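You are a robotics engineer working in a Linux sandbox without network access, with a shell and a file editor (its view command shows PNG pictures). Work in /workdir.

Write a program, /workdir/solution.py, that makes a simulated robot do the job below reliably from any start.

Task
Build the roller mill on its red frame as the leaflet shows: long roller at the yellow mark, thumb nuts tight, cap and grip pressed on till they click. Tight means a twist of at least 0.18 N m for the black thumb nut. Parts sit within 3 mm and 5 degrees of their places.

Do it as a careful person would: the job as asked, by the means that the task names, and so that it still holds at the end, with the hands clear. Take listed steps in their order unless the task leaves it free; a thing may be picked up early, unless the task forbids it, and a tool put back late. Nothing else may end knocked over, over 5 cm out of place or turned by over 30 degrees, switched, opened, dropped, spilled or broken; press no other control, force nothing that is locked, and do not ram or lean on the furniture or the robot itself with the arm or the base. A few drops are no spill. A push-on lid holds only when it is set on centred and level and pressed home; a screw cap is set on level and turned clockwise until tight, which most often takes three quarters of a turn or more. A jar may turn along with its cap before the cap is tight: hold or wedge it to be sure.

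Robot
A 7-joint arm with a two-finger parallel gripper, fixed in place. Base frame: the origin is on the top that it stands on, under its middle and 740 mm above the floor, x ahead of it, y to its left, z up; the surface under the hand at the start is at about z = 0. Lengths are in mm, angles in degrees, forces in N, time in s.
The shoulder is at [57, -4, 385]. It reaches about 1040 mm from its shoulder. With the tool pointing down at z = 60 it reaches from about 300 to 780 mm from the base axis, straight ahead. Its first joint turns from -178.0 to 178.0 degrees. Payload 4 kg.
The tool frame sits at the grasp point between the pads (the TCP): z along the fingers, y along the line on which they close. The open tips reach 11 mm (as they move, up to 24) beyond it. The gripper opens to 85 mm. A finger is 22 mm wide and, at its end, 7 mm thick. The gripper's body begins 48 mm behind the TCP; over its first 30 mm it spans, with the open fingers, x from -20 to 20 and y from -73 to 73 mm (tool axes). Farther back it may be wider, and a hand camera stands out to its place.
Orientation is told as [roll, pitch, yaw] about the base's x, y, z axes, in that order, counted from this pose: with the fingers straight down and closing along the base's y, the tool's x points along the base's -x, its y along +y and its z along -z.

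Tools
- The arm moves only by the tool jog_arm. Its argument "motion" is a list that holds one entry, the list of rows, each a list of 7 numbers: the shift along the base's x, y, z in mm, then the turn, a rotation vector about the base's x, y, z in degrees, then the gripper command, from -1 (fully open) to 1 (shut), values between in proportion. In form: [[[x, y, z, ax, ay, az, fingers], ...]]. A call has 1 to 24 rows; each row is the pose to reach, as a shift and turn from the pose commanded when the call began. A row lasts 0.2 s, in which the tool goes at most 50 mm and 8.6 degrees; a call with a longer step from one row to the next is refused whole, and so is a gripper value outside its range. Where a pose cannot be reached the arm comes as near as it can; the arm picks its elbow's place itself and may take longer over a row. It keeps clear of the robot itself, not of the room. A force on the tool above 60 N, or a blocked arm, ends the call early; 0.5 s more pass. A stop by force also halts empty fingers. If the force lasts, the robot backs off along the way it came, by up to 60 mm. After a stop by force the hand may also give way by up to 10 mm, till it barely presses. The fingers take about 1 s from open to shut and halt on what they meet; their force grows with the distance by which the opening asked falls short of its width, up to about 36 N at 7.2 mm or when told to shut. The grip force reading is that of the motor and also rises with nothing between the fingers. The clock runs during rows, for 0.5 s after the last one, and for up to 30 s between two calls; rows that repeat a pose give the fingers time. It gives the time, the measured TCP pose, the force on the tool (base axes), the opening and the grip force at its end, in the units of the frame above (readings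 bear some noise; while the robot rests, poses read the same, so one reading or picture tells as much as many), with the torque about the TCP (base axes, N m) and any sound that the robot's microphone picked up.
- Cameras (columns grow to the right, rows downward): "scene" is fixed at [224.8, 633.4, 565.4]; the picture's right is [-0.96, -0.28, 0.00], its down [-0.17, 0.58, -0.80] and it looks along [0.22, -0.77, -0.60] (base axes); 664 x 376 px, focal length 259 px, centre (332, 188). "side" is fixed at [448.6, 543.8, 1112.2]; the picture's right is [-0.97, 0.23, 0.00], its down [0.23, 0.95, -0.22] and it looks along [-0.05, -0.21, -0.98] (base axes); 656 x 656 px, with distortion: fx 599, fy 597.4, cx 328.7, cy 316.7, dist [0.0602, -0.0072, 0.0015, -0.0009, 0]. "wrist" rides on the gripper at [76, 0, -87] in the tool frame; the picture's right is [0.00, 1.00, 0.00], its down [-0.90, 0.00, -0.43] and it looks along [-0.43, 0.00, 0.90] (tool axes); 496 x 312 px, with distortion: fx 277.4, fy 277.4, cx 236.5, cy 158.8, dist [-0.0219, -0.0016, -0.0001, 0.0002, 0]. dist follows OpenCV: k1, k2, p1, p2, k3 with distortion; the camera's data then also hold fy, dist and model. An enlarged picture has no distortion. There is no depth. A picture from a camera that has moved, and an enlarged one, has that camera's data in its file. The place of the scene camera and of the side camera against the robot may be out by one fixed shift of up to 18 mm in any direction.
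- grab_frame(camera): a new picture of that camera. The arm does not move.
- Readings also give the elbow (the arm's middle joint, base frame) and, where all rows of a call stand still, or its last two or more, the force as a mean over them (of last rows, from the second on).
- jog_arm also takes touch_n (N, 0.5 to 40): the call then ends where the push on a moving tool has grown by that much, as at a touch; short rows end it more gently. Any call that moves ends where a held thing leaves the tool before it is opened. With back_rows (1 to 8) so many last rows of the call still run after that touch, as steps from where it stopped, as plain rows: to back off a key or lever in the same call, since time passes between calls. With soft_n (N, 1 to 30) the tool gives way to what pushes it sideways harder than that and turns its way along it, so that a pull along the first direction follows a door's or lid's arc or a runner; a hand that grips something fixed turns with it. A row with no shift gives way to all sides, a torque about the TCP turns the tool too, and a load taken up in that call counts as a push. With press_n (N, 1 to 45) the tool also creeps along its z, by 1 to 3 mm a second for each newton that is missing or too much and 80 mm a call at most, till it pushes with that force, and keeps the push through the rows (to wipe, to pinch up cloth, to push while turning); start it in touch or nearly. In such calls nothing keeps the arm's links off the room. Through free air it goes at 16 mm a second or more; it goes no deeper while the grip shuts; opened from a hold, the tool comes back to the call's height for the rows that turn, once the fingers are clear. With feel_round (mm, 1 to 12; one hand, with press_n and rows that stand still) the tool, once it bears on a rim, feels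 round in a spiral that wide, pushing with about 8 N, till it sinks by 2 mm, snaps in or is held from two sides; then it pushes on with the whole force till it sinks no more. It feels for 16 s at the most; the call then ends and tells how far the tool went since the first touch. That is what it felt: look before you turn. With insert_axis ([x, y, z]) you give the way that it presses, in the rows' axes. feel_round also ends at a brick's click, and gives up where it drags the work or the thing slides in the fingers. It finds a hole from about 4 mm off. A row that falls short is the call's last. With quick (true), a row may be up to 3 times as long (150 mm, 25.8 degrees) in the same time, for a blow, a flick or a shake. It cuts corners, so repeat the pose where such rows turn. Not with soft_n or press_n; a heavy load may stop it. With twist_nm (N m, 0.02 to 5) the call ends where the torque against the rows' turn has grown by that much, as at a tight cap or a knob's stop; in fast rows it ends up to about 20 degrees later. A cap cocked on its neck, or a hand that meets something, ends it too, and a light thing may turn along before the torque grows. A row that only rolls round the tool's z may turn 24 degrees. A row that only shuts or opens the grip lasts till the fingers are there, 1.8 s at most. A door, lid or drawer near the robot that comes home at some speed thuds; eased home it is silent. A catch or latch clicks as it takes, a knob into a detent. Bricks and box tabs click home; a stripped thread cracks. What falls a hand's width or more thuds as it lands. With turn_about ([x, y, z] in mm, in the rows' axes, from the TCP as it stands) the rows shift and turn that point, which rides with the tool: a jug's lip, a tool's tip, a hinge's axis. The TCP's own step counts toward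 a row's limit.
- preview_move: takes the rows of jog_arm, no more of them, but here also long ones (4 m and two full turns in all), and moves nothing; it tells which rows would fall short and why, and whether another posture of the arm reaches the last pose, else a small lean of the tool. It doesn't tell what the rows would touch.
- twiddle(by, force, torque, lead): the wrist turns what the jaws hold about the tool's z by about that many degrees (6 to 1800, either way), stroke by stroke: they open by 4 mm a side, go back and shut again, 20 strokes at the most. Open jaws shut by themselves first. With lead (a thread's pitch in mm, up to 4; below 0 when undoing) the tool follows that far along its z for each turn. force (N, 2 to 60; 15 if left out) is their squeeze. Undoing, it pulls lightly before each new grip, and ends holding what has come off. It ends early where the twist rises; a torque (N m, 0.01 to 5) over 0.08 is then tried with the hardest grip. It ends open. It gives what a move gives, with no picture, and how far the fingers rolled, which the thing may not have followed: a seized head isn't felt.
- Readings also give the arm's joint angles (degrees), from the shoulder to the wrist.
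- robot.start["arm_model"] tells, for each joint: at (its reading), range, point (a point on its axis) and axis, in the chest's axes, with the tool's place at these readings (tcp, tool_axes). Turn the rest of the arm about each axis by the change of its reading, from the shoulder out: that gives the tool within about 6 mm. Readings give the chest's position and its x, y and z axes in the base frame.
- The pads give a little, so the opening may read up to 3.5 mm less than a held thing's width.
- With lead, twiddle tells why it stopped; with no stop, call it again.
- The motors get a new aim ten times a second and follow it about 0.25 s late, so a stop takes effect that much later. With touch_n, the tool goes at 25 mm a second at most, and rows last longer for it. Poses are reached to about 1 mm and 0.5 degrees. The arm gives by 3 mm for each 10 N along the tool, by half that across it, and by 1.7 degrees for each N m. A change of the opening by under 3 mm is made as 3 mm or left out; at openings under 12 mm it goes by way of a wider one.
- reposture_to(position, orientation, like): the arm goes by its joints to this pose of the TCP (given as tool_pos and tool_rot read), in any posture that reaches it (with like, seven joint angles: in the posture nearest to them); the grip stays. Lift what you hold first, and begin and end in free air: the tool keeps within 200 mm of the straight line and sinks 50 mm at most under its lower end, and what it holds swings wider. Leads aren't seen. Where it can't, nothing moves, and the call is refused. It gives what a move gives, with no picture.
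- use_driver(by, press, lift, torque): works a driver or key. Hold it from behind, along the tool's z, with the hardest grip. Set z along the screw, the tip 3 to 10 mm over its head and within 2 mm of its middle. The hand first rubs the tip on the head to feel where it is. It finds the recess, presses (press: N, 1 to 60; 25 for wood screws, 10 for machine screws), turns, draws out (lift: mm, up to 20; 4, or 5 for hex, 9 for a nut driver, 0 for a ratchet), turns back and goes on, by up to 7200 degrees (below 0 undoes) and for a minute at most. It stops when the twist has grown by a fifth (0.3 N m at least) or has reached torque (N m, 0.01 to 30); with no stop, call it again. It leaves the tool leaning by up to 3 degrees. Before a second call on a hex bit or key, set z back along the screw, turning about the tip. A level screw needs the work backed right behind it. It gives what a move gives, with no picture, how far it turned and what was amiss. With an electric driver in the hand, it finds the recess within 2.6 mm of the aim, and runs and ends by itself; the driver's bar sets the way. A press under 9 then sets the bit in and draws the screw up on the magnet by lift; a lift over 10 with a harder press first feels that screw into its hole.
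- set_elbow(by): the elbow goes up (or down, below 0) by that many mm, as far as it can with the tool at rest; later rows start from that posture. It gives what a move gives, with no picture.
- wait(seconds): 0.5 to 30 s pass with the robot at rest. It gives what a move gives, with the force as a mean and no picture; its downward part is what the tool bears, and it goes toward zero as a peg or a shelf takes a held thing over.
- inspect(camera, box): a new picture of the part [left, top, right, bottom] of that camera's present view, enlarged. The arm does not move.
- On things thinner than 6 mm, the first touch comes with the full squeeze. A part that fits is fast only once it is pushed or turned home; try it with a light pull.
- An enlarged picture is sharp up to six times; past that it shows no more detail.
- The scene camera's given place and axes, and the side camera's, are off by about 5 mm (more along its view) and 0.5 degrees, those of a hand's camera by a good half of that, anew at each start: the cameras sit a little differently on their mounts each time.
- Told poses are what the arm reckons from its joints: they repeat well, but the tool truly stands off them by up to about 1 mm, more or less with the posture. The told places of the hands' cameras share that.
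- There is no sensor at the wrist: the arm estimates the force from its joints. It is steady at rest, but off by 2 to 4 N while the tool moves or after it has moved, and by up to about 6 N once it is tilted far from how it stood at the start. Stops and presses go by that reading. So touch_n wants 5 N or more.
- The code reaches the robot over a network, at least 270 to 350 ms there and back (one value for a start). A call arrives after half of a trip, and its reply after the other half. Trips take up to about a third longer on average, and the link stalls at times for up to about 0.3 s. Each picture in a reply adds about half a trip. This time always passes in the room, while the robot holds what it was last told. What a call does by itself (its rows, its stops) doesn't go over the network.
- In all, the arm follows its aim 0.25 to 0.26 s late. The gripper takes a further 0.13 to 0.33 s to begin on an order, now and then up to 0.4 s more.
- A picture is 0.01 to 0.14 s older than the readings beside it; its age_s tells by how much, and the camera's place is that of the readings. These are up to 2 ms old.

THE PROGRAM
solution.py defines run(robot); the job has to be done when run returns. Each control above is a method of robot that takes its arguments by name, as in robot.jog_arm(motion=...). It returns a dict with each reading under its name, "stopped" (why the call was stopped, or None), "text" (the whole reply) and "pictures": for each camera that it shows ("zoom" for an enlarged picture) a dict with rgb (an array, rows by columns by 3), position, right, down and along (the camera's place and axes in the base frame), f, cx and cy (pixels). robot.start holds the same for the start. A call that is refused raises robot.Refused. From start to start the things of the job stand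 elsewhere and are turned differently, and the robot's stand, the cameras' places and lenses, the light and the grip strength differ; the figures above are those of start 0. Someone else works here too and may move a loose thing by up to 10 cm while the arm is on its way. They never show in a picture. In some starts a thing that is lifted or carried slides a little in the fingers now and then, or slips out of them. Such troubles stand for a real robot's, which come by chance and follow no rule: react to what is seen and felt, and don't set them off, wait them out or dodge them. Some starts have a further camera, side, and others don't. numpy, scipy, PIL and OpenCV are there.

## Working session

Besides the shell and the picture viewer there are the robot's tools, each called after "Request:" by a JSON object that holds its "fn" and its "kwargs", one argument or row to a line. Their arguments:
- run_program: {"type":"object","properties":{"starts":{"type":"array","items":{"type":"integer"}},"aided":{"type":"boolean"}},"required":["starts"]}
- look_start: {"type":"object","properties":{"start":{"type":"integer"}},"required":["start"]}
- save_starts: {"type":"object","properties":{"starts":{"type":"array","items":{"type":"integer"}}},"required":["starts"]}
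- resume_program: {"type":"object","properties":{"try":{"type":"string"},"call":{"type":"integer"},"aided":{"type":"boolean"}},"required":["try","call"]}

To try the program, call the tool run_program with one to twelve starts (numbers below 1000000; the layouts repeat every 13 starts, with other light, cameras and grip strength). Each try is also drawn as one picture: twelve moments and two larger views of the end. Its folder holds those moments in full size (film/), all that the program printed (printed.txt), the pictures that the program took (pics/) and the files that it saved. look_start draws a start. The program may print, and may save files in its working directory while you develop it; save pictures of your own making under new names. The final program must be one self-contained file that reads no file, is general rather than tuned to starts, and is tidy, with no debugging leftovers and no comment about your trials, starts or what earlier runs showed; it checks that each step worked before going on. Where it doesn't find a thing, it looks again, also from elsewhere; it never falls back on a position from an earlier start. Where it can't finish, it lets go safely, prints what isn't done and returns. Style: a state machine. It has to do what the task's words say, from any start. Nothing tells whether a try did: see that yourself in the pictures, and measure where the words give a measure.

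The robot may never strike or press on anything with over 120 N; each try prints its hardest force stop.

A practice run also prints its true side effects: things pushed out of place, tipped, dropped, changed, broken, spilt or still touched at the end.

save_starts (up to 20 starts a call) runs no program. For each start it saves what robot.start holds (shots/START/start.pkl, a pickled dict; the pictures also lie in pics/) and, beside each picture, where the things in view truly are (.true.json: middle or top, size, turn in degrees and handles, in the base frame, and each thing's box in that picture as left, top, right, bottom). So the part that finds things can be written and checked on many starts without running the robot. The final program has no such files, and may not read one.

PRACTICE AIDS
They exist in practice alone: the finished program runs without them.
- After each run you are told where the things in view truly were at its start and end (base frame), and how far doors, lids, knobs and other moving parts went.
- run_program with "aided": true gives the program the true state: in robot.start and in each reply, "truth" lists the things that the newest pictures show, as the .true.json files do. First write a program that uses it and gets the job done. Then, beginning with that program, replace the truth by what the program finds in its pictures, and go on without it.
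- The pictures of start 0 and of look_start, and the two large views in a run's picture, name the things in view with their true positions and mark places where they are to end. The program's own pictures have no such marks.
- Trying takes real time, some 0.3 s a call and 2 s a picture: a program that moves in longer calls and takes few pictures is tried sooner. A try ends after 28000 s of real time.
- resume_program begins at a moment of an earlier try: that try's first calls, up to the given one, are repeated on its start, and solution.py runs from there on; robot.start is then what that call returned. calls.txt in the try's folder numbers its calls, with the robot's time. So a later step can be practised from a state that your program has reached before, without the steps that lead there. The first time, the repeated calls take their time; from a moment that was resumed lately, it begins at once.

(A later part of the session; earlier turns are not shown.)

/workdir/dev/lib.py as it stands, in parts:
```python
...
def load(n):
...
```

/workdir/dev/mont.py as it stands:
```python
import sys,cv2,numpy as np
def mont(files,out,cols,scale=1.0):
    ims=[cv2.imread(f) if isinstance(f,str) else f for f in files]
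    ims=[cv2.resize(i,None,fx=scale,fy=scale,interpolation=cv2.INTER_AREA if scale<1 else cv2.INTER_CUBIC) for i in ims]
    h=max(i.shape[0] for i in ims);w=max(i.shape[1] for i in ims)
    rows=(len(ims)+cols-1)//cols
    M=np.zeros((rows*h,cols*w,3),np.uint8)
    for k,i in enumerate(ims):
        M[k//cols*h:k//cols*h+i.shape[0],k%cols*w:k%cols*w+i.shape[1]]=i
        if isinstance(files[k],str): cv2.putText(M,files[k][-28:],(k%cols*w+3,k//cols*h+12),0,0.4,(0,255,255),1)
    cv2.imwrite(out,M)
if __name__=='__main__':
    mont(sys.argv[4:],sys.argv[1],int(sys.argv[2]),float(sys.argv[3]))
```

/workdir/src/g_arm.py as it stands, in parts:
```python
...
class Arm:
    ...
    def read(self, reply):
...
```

```bash
cd /workdir; cat src/i_plan.py src/j_steps.py dev/x4.py dev/debug.py dev/lib.py dev/ov.py build.sh
```

```text
# ---------------------------------------------------------------- planning holds and ways

TOUCH_ROOM = 0.8  # the least room between the hand and what it is not to touch
MOST_LEAN = 60


@dataclass
class Reach:
    """A pose of the hand at a thing, and the pose in free air from which it goes there in a straight line."""
    pose: np.ndarray
    gate: np.ndarray
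    joints: np.ndarray  # at the gate
    opening: float


@dataclass
class Move:
    """How a thing is taken, and where it is put down for a new hold if it can't go straight to its seat."""
    thing: Thing
    width: float
    reach: Reach
    way_out: np.ndarray
    stage: list = None


@lru_cache(maxsize=None)
def holds(kind, lean):
    """The ways to hold a kind with the tool at this lean to its axis, as (cost, its pose in the tool, width)."""
    found = []
    sine, cosine = abs(heading(lean)[1::-1])
    for number, (x, low, high, width) in enumerate(kind.pinches):
        contact = np.linspace((x, 0, low), (x, 0, high), 30)
        for aside, deeper in product((0, -4, 4, -8, 8), (-4, -3, -2, -1, 0, 1.5, 3, 4.5, 6, 8)):
            depth = cosine * (high - low) / 2 + deeper
            tool = shift(*contact.mean(0)) @ hand_turn(0, lean) @ shift(aside, 0, depth - tip(width))
            across, _, along = apply(inverse(tool), contact).T
            share = np.mean((abs(across) < 10.5) & (along < tip(width) + 0.01 - 2.5 * sine))
            if share * (high - low) >= min(0.6 * (high - low), 12):
                hands = [(round(width + 1.5), 0), (round(width + 10), 0), (round(width + 10), 8), (round(width + 10), 20)]
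                points = np.vstack([fingers(gap).skin - UP * back for gap, back in hands])
                if kind.shape.distance(apply(tool, points)).min() > 0.4:
                    cost = 0.25 * abs(deeper - 6 * sine) + 0.08 * abs(aside) + 2 * (1 - share) + 1.2 * min(number, 1)
                    found.append((cost, inverse(tool), width))
    return sorted(found, key=lambda hold: hold[0])


def alike(kind, pose):
    """The poses in which a thing looks the same and can be held across."""
    level = abs(pose[2, 2]) > 0.95
    period = kind.period if kind.period in (180, 360) else 15 if level else 180
    return np.array([pose @ spin(z=turn) for turn in range(0, 360, period)])


def lowest_tip(hand, width):
    return apply(hand, [(x, y, tip(width)) for x in (-11, 11) for y in (-width / 2, width / 2)])[:, 2].min()


class Planner:
    def __init__(self, world):
        self.world = world
        self.wary = 0.0

    def gate(self, pose, way, points, least, thing, passing):
        """The first pose along this way at which the points are in free air, if the passing ones touch nothing."""
        for distance in np.arange(6, 220, 6.0):
            moved = shift(*way * distance) @ pose
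            if distance >= least and self.world.clearance(apply(moved, points), thing) >= FREE_AIR:
                return moved
            if self.world.clearance(apply(moved, passing), self.taken, self.wary, TOUCH_ROOM) < TOUCH_ROOM:
                return None
        return None

    def fits(self, pose, gaps):
        points = np.vstack([hand_points(round(gap)) for gap in gaps])
        return self.world.clearance(apply(pose, points), self.taken, self.wary, TOUCH_ROOM) >= TOUCH_ROOM

    def taking(self, thing, poses, width):
        """The easiest of these poses at which the hand can take the thing: (reach, way out), or None."""
        costs = easiness(poses)
        for opening, pose in product((width + 13, width + 8), poses[np.argsort(costs)[:np.isfinite(costs).sum()]]):
            if not self.fits(pose, (width, opening)):
                continue
            fingers_open, fingers_shut = hand_points(round(opening)), hand_points(round(width))
            gate = self.gate(pose, -pose[:3, 2], fingers_open, 48, (), fingers_open)
            load = apply(inverse(pose) @ thing.pose, thing.kind.shape.skin)
            loaded = np.vstack([fingers_shut, load])
            socketed = thing.corners[:, 2].min() > 25
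            ways = [UP] + [unit(UP + heading(a)) for a in range(0, 360, 45) if not socketed]
            for way in ways if gate is not None else ():
                way_out = self.gate(pose, way, loaded, 24, self.taken, fingers_shut if socketed else loaded)
                joints = None if way_out is None else self.world.posture(gate, pose, way_out)
                if joints is not None:
                    return Reach(pose, gate, joints, opening), way_out
        return None

    def placing(self, thing, hold, width, targets, height, turn=0.0):
        """The easiest way to put a held thing at one of the targets from this height above it, or None.

        The fingers let go a little above the target where they need the room; turn is how far the hand must be free to turn.
        """
        self.taken = (thing,)
        poses = np.array(targets) @ inverse(hold)
        costs = easiness(poses) + easiness(shift(z=height) @ poses)
        loaded = np.vstack([hand_points(round(width)), apply(hold, thing.kind.shape.skin)])
        for above, opening, k in product((0, 1, 2.5, 4.5), (width + 10, width + 6), np.argsort(costs)[:np.isfinite(costs).sum()]):
            pose = shift(z=above) @ poses[k]
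            turned = [turned_about(pose, targets[k][:3, 3], spin(z=angle)) for angle in {-turn, -turn / 2, 0, turn / 2, turn}]
            if all(self.fits(each, (width, opening)) for each in turned):
                gate = self.gate(pose, UP, loaded, height - above, self.taken, hand_points(round(opening)))
                joints = None if gate is None else self.world.posture(gate, *turned)
                if joints is not None:
                    return Reach(pose, gate, joints, opening)
        return None

    def move(self, thing, targets, height, most_lean, turn=0.0):
        """A way to take a thing that also serves to put it at one of the targets, or None."""
        self.taken = (thing,)
        sources, options = alike(thing.kind, thing.pose), []
        for lean, flip in product(np.arange(-180, 180, 7.5), (0, 180) if thing.kind.period in (180, 360) else (0,)):
            at_source, at_target = (np.degrees(np.arccos(-(np.array(poses) @ spin(z=flip) @ hand_turn(0, lean))[:, 2, 2].round(6)))
                                    for poses in (sources, targets))
            if at_source.min() > MOST_LEAN or at_target.min() > most_lean:
                continue
            usable = []
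            for cost, hold, width in holds(thing.kind, lean):
                hold = hold @ spin(z=flip)
                poses = sources[at_source <= MOST_LEAN] @ inverse(hold)
                if (lowest_tip(poses[0], width) > self.world.level(thing.middle) + 1.25
                        and lowest_tip(targets[np.argmin(at_target)] @ inverse(hold), width) > 0.3):
                    usable.append((cost + at_source.min() / 15 + at_target.min() / 15, poses, hold, width))
            ease = easiness(usable[0][1]).min() if usable else np.inf
            options += [(cost + ease, *rest) for cost, *rest in usable[:4] + usable[4:20:3] if np.isfinite(ease)]
        for _, poses, hold, width in sorted(options, key=lambda option: option[0]):
            taking = self.taking(thing, poses, width)
            if taking and self.placing(thing, hold, width, targets, height, turn):
                return Move(thing, width, *taking)
        return None

    def free_spots(self, thing):
        """Places on the bare table with room round them, where the arm works easily."""
        spots = np.array([heading(a) * radius for a, radius in product(range(-90, 100, 4), range(400, 640, 30))])
        spots = spots[self.world.inside_table(spots) > 70]
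        room = np.array([self.world.clearance(spot + [(0, 0, 1.0), (0, 0, 15.0), (0, 0, 60.0)], (thing,), 0, 110, False)
                         for spot in spots])
        chosen = []
        for k in np.argsort(norm(spots - thing.middle) / 30 - room):
            if room[k] > 0.5 * thing.kind.size[:2].max() + 25 and all(norm(spots[k] - spot) > 70 for spot in chosen):
                chosen.append(spots[k])
        return chosen[:4]

    def plan(self, thing, step, seats):
        """The next move that brings a thing toward its seat, or None."""
        for self.wary in (6.0, 0.0):
            direct = self.move(thing, seats, step.entry + LOOK_HEIGHT, step.most_lean, step.turn)
            if direct:
                return direct
        tilts = [tilt for tilt in (0, 90) if tilt <= thing.tilt + 20 and thing.kind is not PANEL]
        for tilt, self.wary, spot in product(tilts, (6.0, 0.0), self.free_spots(thing)):
            yaws = bearing(spot) + np.array([90, 270] if tilt else [0])
            rests = [shift(*spot) @ spin(z=yaw) @ thing.kind.resting(tilt) for yaw in yaws]
            stage = [rest @ spin(z=turn) for rest, turn in product(rests, range(0, 360, 180 if tilt else 30))]
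            move = self.move(thing, stage, 25, MOST_LEAN)
            if move:
                move.stage = stage
                return move
        return None


# ---------------------------------------------------------------- the leaflet's steps

LOOK_HEIGHT = 34.0  # from this far above the mill the camera sees under a held part
CRANK_TURN = 60.0


@dataclass(eq=False)
class Step:
    name: str
    kind: Kind
    at: tuple  # its place on its carrier
    entry: float  # how far above that place it first meets the mill
    carrier: "Step" = None  # the frame if none
    most_lean: float = 30.0
    turn: float = 0.0  # how far the hand has to turn with it
    thing: Thing = None  # the part, once it is in place


def leaflet_steps():
    def pair(kind, offset, z, entry, **more):
        return [Step(f"{kind.name} at the {side} side", kind, (x, 0, z), entry, **more)
                for side, x in (("marked", offset), ("other", -offset))]

    def on_rollers(name, kind, z, entries, **more):
        return [Step(f"{name} on the {roller.kind.name}", kind, (0, 0, z), entry, roller, **more)
                for roller, entry in zip(rollers, entries)]

    bushes = pair(BUSH, HOLE, 19.5, 10.5)
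    rollers = [Step(kind.name, kind, (0, 0, 4), 14, bush) for kind, bush in zip((LONG_ROLLER, SHORT_ROLLER), bushes)]
    crank = Step("crank", CRANK, (0, 0, 120), 18, rollers[0])
    return [*bushes, *pair(PANEL, SLOT, 30, 11.5), *rollers, *on_rollers("washer", WASHER, 74, (64, 45)),
            *pair(TUBE, ROD, 30, 96.3), Step("bearing plate", PLATE, (0, 0, 104), 57.5),
            *on_rollers("upper bush", BUSH, 82, (56, 37)), *pair(NUT, ROD, 116, 10.3, most_lean=1, turn=90),
            *on_rollers("gear", GEAR, 100, (38, 19), most_lean=16, turn=30), crank,
            Step("grip", GRIP, (CRANK_PIN, 0, 9), 27, crank, most_lean=1), Step("cap", CAP, (0, 0, 130), 8, rollers[0], most_lean=1)]


def run(robot):
    world=World(); arm=Arm(robot,world); cam=Camera(robot,arm); fi=Finder(robot,world,arm,cam)
    arm.line(shift(z=max(0,380-arm.pose[2,3]))@arm.aim)
    fi.survey(fi.table_in_scene(),lambda v: fi.find_board(FRAME,v),lambda: world.one(FRAME))
    fr=world.one(FRAME)
    fi.find_leaflet(fi.calibrate())
    fi.survey(apply(fr.pose,(280,0,0)),lambda v: fi.find_board(TRAY,v),lambda: world.one(TRAY))
    for k,p in TRAY_PLACES: world.things.append(Thing(k,world.one(TRAY).pose@shift(*p)))
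    st=leaflet_steps()
    missing=lambda: list({s.kind for s in st if len(world.loose(s.kind))<sum(x.kind is s.kind for x in st)})
    kinds=[BUSH,CAP,GRIP,PLATE,NUT,GEAR,CRANK,LONG_ROLLER,SHORT_ROLLER]
    if not fi.survey(fr.pose[:3,3],lambda v: fi.find_parts(v,kinds),lambda: not missing()):
        note('missing',[k.name for k in missing()]); fi.search_tops(missing)
    note('END missing',[k.name for k in missing()],len(world.loose()))
    cam.look()
import pickle, time, re
np.set_printoptions(precision=2, suppress=True, linewidth=190)
_LOG = dict(file=None, views=[], t0=time.time())


def note(*a):
    if _LOG["file"] is None:
        _LOG["file"] = open("log.txt", "w")
    print(f"[{time.time() - _LOG['t0']:.0f}]", *[round(float(x), 2) if isinstance(x, (float, np.floating)) else x for x in a], file=_LOG["file"], flush=True)


def extra(text):
    known = ("t:", "tool_", "wrist_force", "moment", "finger_gap", "grip_force", "joint angles", "elbow", "chest")
    return " | ".join(l for l in text.split("\n") if l.strip() and not l.strip().startswith(known))[:400]


def keep(view, arm):
    view.number = len(_LOG["views"])
    _LOG["views"].append(1)
    ok, png = cv2.imencode(".png", view.rgb.astype(np.uint8))
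    state = [(t.kind.name, t.pose, t.loose) for t in arm.world.things]
    with open("views.pkl", "ab") as f:
        pickle.dump(dict(png=png, told=view.told, pose=view.pose, f=view.focal, c=view.centre, gap=arm.gap, hand=arm.pose, state=state,
                         joints=arm.joints, table=arm.world.table, below=arm.world.unknown_below, load=arm.load.kind.name if arm.load else None, hold=arm.hold), f)


import os,sys,glob,pickle
os.environ.setdefault('OMP_NUM_THREADS','1')
sys.path.insert(0,'/workdir/dev')
from mont import mont
_fs=sorted(glob.glob('/workdir/src/[a-z]_*.py'))
import dataclasses
for _f in _fs[:1]+['/workdir/dev/debug.py']+_fs[1:]: exec(compile(open(_f).read(),_f,'exec'))
def note(*a):
    if os.environ.get('V'): print(*[round(float(x),2) if isinstance(x,(float,np.floating)) else x for x in a])
def keep(*a): pass
KINDS={k.name:k for k in list(globals().values()) if isinstance(k,Kind)}
def rundir(n): return sorted(glob.glob(f"/workdir/runs/{int(str(n).split(chr(95))[0]):03d}_start{str(n).split(chr(95))[1] if chr(95) in str(n) else chr(42)}"))[0]
def load(n):
    out=[]
    with open(rundir(n)+'/views.pkl','rb') as f:
        while True:
            try: d=pickle.load(f)
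            except EOFError: break
            t=d['told']
            v=View(dict(rgb=cv2.imdecode(d['png'],1),right=t[:3,0],down=t[:3,1],along=t[:3,2],position=t[:3,3],f=d['f'],cx=d['c'][0]+.5,cy=d['c'][1]+.5),inverse(t)@d['pose'])
            v.hand=[(fingers(round(d['gap'],1)),d['hand'])]; v.d=d; v.number=len(out); out.append(v)
    return out
def world_of(v):
    w=World(); w.things=[Thing(KINDS[n],p,l) for n,p,l in v.d['state']]; w.unknown_below=v.d.get('below',290); w.add_table(v.d.get('table',np.array([[-263,-173,0],[829,-173,0],[829,420,0],[-263,420,0.]]))); return w
def bgr(v): return np.clip(v.rgb,0,255).astype(np.uint8)[...,::-1].copy()
def draw(view,shape,T,sc=1,im=None,col=(0,255,0),blockers=()):
    if im is None: im=cv2.resize(bgr(view),None,fx=sc,fy=sc,interpolation=cv2.INTER_CUBIC)
    _,px,_=seen_edges(view,shape,inverse(view.pose)@T,blockers)
    for u,v in px: cv2.circle(im,(int(((u+.5)*sc-.5)*16),int(((v+.5)*sc-.5)*16)),6,col,-1,cv2.LINE_AA,4)
    return im
def label(im,t): cv2.putText(im,str(t),(3,14),0,0.5,(0,255,255),1); return im

class FakeRobot:
    class Refused(Exception): pass
    def __init__(s,start): s.start=start
def fake(v,start=0):
    rb=FakeRobot(pickle.load(open(f'/workdir/shots/{start}/start.pkl','rb'))); w=world_of(v); arm=Arm(rb,w); cam=Camera(rb,arm)
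    arm.pose=arm.aim=v.d['hand']; arm.gap=v.d['gap']; arm.joints=v.d.get('joints',postures(arm.pose[None],0)[0][0]); cam.correction=inverse(v.told)@v.pose
    return rb,w,arm,cam
exec(open('dev/lib.py').read())
V=load(sys.argv[1]); idx=eval(sys.argv[2]); ims=[]
for i in idx:
    if i>=len(V): continue
    v=V[i]; w=world_of(v); sc=float(sys.argv[4]) if len(sys.argv)>4 else 1
    im=cv2.resize(bgr(v),None,fx=sc,fy=sc,interpolation=cv2.INTER_CUBIC if sc>1 else cv2.INTER_AREA)
    if len(sys.argv)<=5:
        for t in w.things:
            if t.kind is not STAND: draw(v,t.kind.shape,t.pose,sc,im,(0,255,0),w.blockers(t))
    ims.append(label(im,v.number))
mont(ims,'view/a.png',int(sys.argv[3]))
#!/bin/bash
# build.sh [final | extra.py ...]
cd /workdir
if [ "$1" = final ]; then cat src/[a-z]_*.py | grep -v '#D$' > solution.py
else cat src/a_*.py dev/debug.py src/[b-z]_*.py "$@" > solution.py; fi
python -m py_compile solution.py && wc -l solution.py
```

View /workdir/start0/pics/000_side.png

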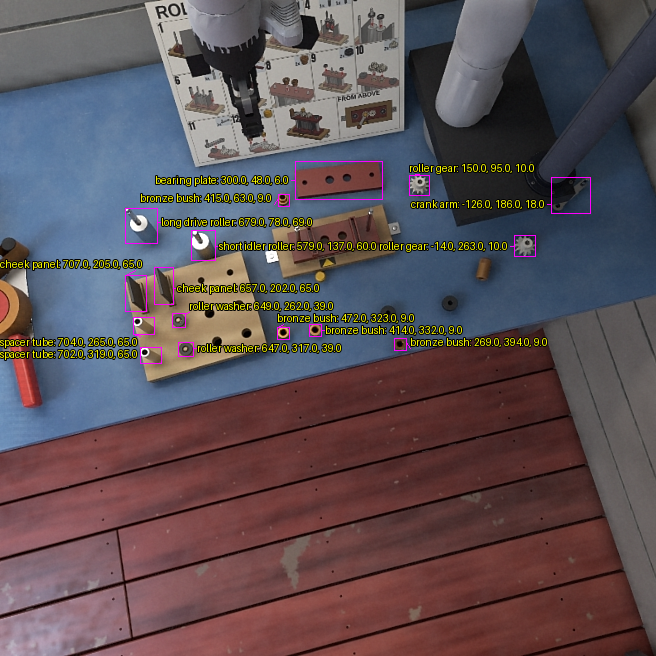

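```bash
cd /workdir; ls view | head -80; ls runs; ls shots; python - <<'E'
exec(open('dev/lib.py').read())
for s in (3,):
    V=load(f'14_{s}'); print(len(V))
E
grep -v "   read" runs/014_start3/log.txt | cut -c1-200 | sed -n 14,75p
```

```text
a.png
b.png
c.png
002_start1
003_start0
004_start8
005_start7
006_start8
007_start8
009_start8
010_start8
011_start8
012_start0
013_start1
013_start10
013_start11
013_start12
013_start2
013_start21
013_start3
013_start4
013_start5
013_start6
013_start7
013_start9
014_start0
014_start10
014_start3
014_start6
0
1
10
1000
1001
1002
1003
11
12
13
14
15
16
19
2
20
22
23
3
4
5
6
7
8
9
81
[29] board tray [0.2, 0.27, 0.37, 0.39, 0.4, 0.43, 0.69, 0.69, 0.91, 0.91, 0.91, 0.91]
[30]   close [659.45 342.54   0.1 ] -7.14 [0.9392455949985369, 0.7034211021316931]
[30]   travel 1 legs to [390.27 276.79 357.39] [ 36.56  12.05   0.   103.66  -5.91  53.4   26.52] room 14.0
[37]   identify 18 [262.69 139.96  10.  ] [('bearing plate', 0, 0.9), ('bearing plate', 0, 0.9), ('bush', 73, 0.29), ('cap', 90, 0.28), ('cap', 90, 0.23)]
[37] found bearing plate [260.31 138.33   5.93] 0.0
[44]   identify 20 [111.72 451.86  10.  ] [('crank', 0, 0.6), ('crank', 0, 0.58), ('thumb nut', 90, 0.17), ('long roller', 90, 0.14), ('short roller', 90, 0.13)]
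[44] found crank [112.3  457.29  17.94] 0.0
[50]   identify 22 [616.45  92.66  10.  ] [('short roller', 0, 0.69), ('thumb nut', 90, 0.53), ('short roller', 90, 0.26), ('short roller', 90, 0.25), ('long roller', 90, 0.24)]
[51]     ends [0.22754448982922099, 0.5997665304249867]
[51] found short roller [588.34 126.14  59.49] 0.0
[53]   identify 25 [453.52 164.34  10.  ] [('gear', 0, 0.82), ('gear', 0, 0.74), ('thumb nut', 90, 0.22), ('thumb nut', 90, 0.18)]
[53] found gear [454.56 163.06   9.92] 0.0
[56]   identify 26 [354.44 437.27  10.  ] [('bush', 0, 0.72), ('grip', 180, 0.21), ('cap', 0, 0.2), ('cap', 90, 0.19), ('cap', 90, 0.18)]
[56] found bush [355.41 435.97   9.01] 0.0
[58]   identify 27 [212.5 457.5  10. ] [('thumb nut', 0, 0.57), ('thumb nut', 90, 0.25), ('thumb nut', 90, 0.25), ('gear', 0, 0.09)]
[58] found thumb nut [213.74 457.57   8.01] 0.0
[61]   identify 28 [490.48 364.38  10.  ] [('bush', 0, 0.72), ('grip', 180, 0.29), ('grip', 0, 0.21), ('thumb nut', 0, 0.17), ('cap', 90, 0.16)]
[61] found bush [489.56 364.35   9.1 ] 0.0
[63]   identify 29 [188.48 359.26  10.  ] [('thumb nut', 0, 0.6), ('thumb nut', 90, 0.27), ('thumb nut', 90, 0.22), ('gear', 0, 0.08)]
[63] found thumb nut [190.   359.72   8.02] 0.0
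[66]   identify 30 [265.67 389.64  10.  ] [('cap', 0, 0.85), ('cap', 90, 0.27), ('cap', 90, 0.26), ('bush', 0, 0.24), ('bush', 73, 0.19)]
[66] found cap [264.7  390.54   6.62] 0.0
[67]   travel 1 legs to [661.29 395.64 357.39] [30.85 56.67  0.   25.31 -5.82 87.52 28.87] room 14.0
[72]   identify 32 [502.04 492.85  10.  ] [('bush', 0, 0.68), ('bush', 73, 0.29), ('cap', 90, 0.27), ('cap', 90, 0.25), ('cap', 180, 0.23)]
[72] found bush [504.65 494.41   8.99] 0.0
[73]   travel 1 legs to [ 59.29 275.74 357.39] [ 93.2   -9.41   0.   125.85   3.46  51.91 -15.06] room 14.0
[80]   identify 34 [114.74 226.63  10.  ] [('grip', 90, 0.63), ('grip', 90, 0.56), ('bush', 73, 0.42), ('cap', 90, 0.35), ('grip', 0, 0.23)]
[80] found grip [113.16 227.4   10.85] 90.0
[80]   travel 1 legs to [751.29 -24.36 357.39] [ -6.93  57.01   0.    24.58 -11.05  93.58  65.77] room 14.0
[89]   identify 37 [ 613.03 -146.51   10.  ] [('thumb nut', 90, 0.22), ('short roller', 0, 0.1), ('long roller', 0, 0.09), ('gear', 0, 0.05), ('gear', 0, 0.04)]
[90] missing ['long roller', 'gear', 'bush']
[90]   travel 1 legs to [390.27 276.79 357.14] [ 36.56  12.07   0.   103.69  -5.92  53.35  26.52] room 14.0
[99]   identify 39 [299.05 240.94  23.76] [('bush', 73, 0.18), ('long roller', 90, 0.14), ('gear', 0, 0.13), ('long roller', 90, 0.13), ('long roller', 90, 0.12)]
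[104]   identify 41 [298.92 300.94  23.77] [('bush', 73, 0.16), ('long roller', 90, 0.16), ('gear', 0, 0.15), ('bush', 73, 0.12), ('bush', 73, 0.12)]
[110]   identify 43 [359.05 241.08  23.75] [('bush', 73, 0.34), ('bush', 73, 0.27), ('bush', 0, 0.19), ('long roller', 90, 0.13), ('long roller', 0, 0.04)]
[115]   identify 45 [358.92 301.08  23.77] [('bush', 73, 0.28), ('bush', 73, 0.23), ('bush', 180, 0.19), ('long roller', 90, 0.14), ('gear', 0, 0.1)]
[119]   identify 47 [419.05 241.21  23.74] [('bush', 73, 0.34), ('bush', 0, 0.19), ('long roller', 90, 0.15), ('bush', 73, 0.13), ('long roller', 0, 0.04)]
[124]   identify 49 [418.92 301.21  23.76] [('bush', 73, 0.24), ('bush', 180, 0.22), ('bush', 73, 0.18), ('long roller', 90, 0.12), ('gear', 0, 0.09)]
[126]   identify 50 [479.05 241.35  23.74] [('bush', 0, 0.73), ('bush', 180, 0.32), ('bush', 73, 0.22), ('gear', 0, 0.08)]
[126] found bush [485.73 258.93  22.63] 0.0
[130]   identify 52 [478.92 301.35  23.76] [('long roller', 90, 0.15), ('long roller', 90, 0.09)]
[130]   travel 1 legs to [660.74 348.17 357.49] [27.22 50.58  0.   37.96 -6.54 81.38 33.19] room 14.0
[135]   identify 54 [560.82 279.31  38.1 ] [('long roller', 90, 0.19), ('gear', 0, 0.14), ('long roller', 90, 0.12), ('long roller', 0, 0.08)]
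[138]   identify 56 [567.04 328.92  38.1 ] [('long roller', 90, 0.16), ('long roller', 0, 0.12), ('long roller', 90, 0.11), ('gear', 0, 0.03)]
[141]   identify 58 [573.25 378.53  38.1 ] [('long roller', 0, 0.1)]
[144]   identify 60 [579.47 428.15  38.1 ] [('long roller', 90, 0.17), ('long roller', 90, 0.16), ('gear', 0, 0.04), ('gear', 0, 0.03)]
[148]   identify 62 [620.35 271.85  38.1 ] [('long roller', 90, 0.09), ('long roller', 90, 0.05), ('gear', 0, 0.01), ('gear', 0, 0.01)]
[151]   identify 64 [626.57 321.46  38.1 ] [('long roller', 90, 0.09), ('long roller', 90, 0.07), ('gear', 0, 0.04)]
[154]   identify 66 [632.79 371.07  38.1 ] [('long roller', 90, 0.1), ('long roller', 0, 0.08), ('gear', 0, 0.05), ('long roller', 90, 0.03)]
[157]   identify 68 [639.   420.68  38.1 ] [('long roller', 90, 0.25), ('long roller', 90, 0.16), ('gear', 0, 0.05), ('gear', 0, 0.05)]
[160]   identify 70 [679.89 264.39  38.1 ] [('long roller', 0, 0.67), ('long roller', 90, 0.11)]
[162]     ends [0.7257592079583153, 0.47301811833709295]
[162] found long roller [703.88 186.16  69.  ] 0.0
[162]   identify 73 [686.1 314.   38.1] []
[163]   identify 74 [692.32 363.61  38.1 ] []
[164]   identify 75 [698.54 413.22  38.1 ] [('gear', 0, 0.05), ('gear', 0, 0.03)]
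[165]   identify 76 [739.42 256.93  38.1 ] []
[165]   identify 77 [745.64 306.54  38.1 ] [('gear', 0, 0.04), ('gear', 0, 0.03)]
[166]   identify 78 [751.86 356.15  38.1 ] [('gear', 0, 0.05), ('gear', 0, 0.04)]
[167]   identify 79 [758.07 405.76  38.1 ] [('gear', 0, 0.05), ('gear', 0, 0.05)]
[167] END missing ['gear'] 19
```

```bash
cd /workdir; export OMP_NUM_THREADS=1; python - <<'E'
import json,glob
for f in glob.glob('shots/3/pics/*true.json')[:1]:
    d=json.load(open(f)); print(f)
    t=d if isinstance(d,list) else d.get('things',d)
    for x in t: print(str(x)[:170])
E
python dev/ov.py 14_3 "[17,31,33,35]" 2 1.3
```

```text
shots/3/pics/000_wrist.true.json
{'name': 'bronze bush', 'centre': [357.0, 435.0, 9.0], 'size': [22.0, 21.0, 18.0], 'yaw': 121.0, 'tilt': 0, 'foot_top_z': [0.0, 18.0]}
{'name': 'bronze bush', 'centre': [506.0, 493.0, 9.0], 'size': [22.0, 21.0, 18.0], 'yaw': 87.0, 'tilt': 0, 'foot_top_z': [0.0, 18.0]}
{'name': 'long drive roller', 'centre': [705.0, 185.0, 69.0], 'size': [32.0, 32.0, 138.0], 'yaw': -128.0, 'tilt': 0, 'foot_top_z': [0.0, 138.0], 'box': [351, 162, 397, 21
{'name': 'roller washer', 'centre': [698.0, 397.0, 39.0], 'size': [24.0, 24.0, 5.0], 'yaw': 173.0, 'tilt': 0, 'foot_top_z': [36.0, 41.0], 'box': [476, 166, 492, 178]}
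{'name': 'spacer tube', 'centre': [753.0, 390.0, 65.0], 'size': [16.0, 15.0, 74.0], 'yaw': 173.0, 'tilt': 0, 'foot_top_z': [28.0, 102.0], 'box': [461, 192, 500, 223]}
{'name': 'cheek panel', 'centre': [738.0, 276.0, 65.0], 'size': [5.0, 50.0, 73.0], 'yaw': 173.0, 'tilt': 0, 'foot_top_z': [28.0, 101.0], 'box': [398, 189, 448, 215]}
{'name': 'roller gear', 'centre': [455.0, 162.0, 10.0], 'size': [39.0, 39.0, 20.0], 'yaw': 164.0, 'tilt': 0, 'foot_top_z': [0.0, 20.0], 'box': [359, 5, 388, 34]}
{'name': 'bronze bush', 'centre': [491.0, 363.0, 9.0], 'size': [22.0, 21.0, 18.0], 'yaw': -66.0, 'tilt': 0, 'foot_top_z': [0.0, 18.0], 'box': [487, 39, 499, 54]}
{'name': 'bronze bush', 'centre': [487.0, 257.0, 23.0], 'size': [22.0, 21.0, 18.0], 'yaw': -34.0, 'tilt': 0, 'foot_top_z': [14.0, 32.0], 'box': [429, 35, 449, 51]}
{'name': 'short idler roller', 'centre': [589.0, 125.0, 60.0], 'size': [32.0, 32.0, 119.0], 'yaw': -35.0, 'tilt': 0, 'foot_top_z': [0.0, 119.0], 'box': [328, 99, 367, 133
{'name': 'roller washer', 'centre': [691.0, 342.0, 39.0], 'size': [24.0, 24.0, 5.0], 'yaw': 173.0, 'tilt': 0, 'foot_top_z': [36.0, 41.0], 'box': [448, 162, 464, 176]}
{'name': 'spacer tube', 'centre': [746.0, 335.0, 65.0], 'size': [16.0, 15.0, 74.0], 'yaw': 173.0, 'tilt': 0, 'foot_top_z': [28.0, 102.0], 'box': [434, 188, 473, 220]}
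{'name': 'cheek panel', 'centre': [689.0, 282.0, 65.0], 'size': [5.0, 50.0, 73.0], 'yaw': 173.0, 'tilt': 0, 'foot_top_z': [28.0, 101.0], 'box': [409, 165, 462, 190]}
{'name': 'roller gear', 'centre': [35.0, 480.0, 10.0], 'size': [39.0, 39.0, 20.0], 'yaw': 87.0, 'tilt': 0, 'foot_top_z': [0.0, 20.0]}
{'name': 'bearing plate', 'centre': [261.0, 138.0, 6.0], 'size': [166.0, 56.0, 12.0], 'yaw': 19.0, 'tilt': 0, 'foot_top_z': [0.0, 12.0]}
{'name': 'crank arm', 'centre': [114.0, 458.0, 18.0], 'size': [85.0, 21.0, 36.0], 'yaw': 78.0, 'tilt': 0, 'foot_top_z': [0.0, 36.0]}
```

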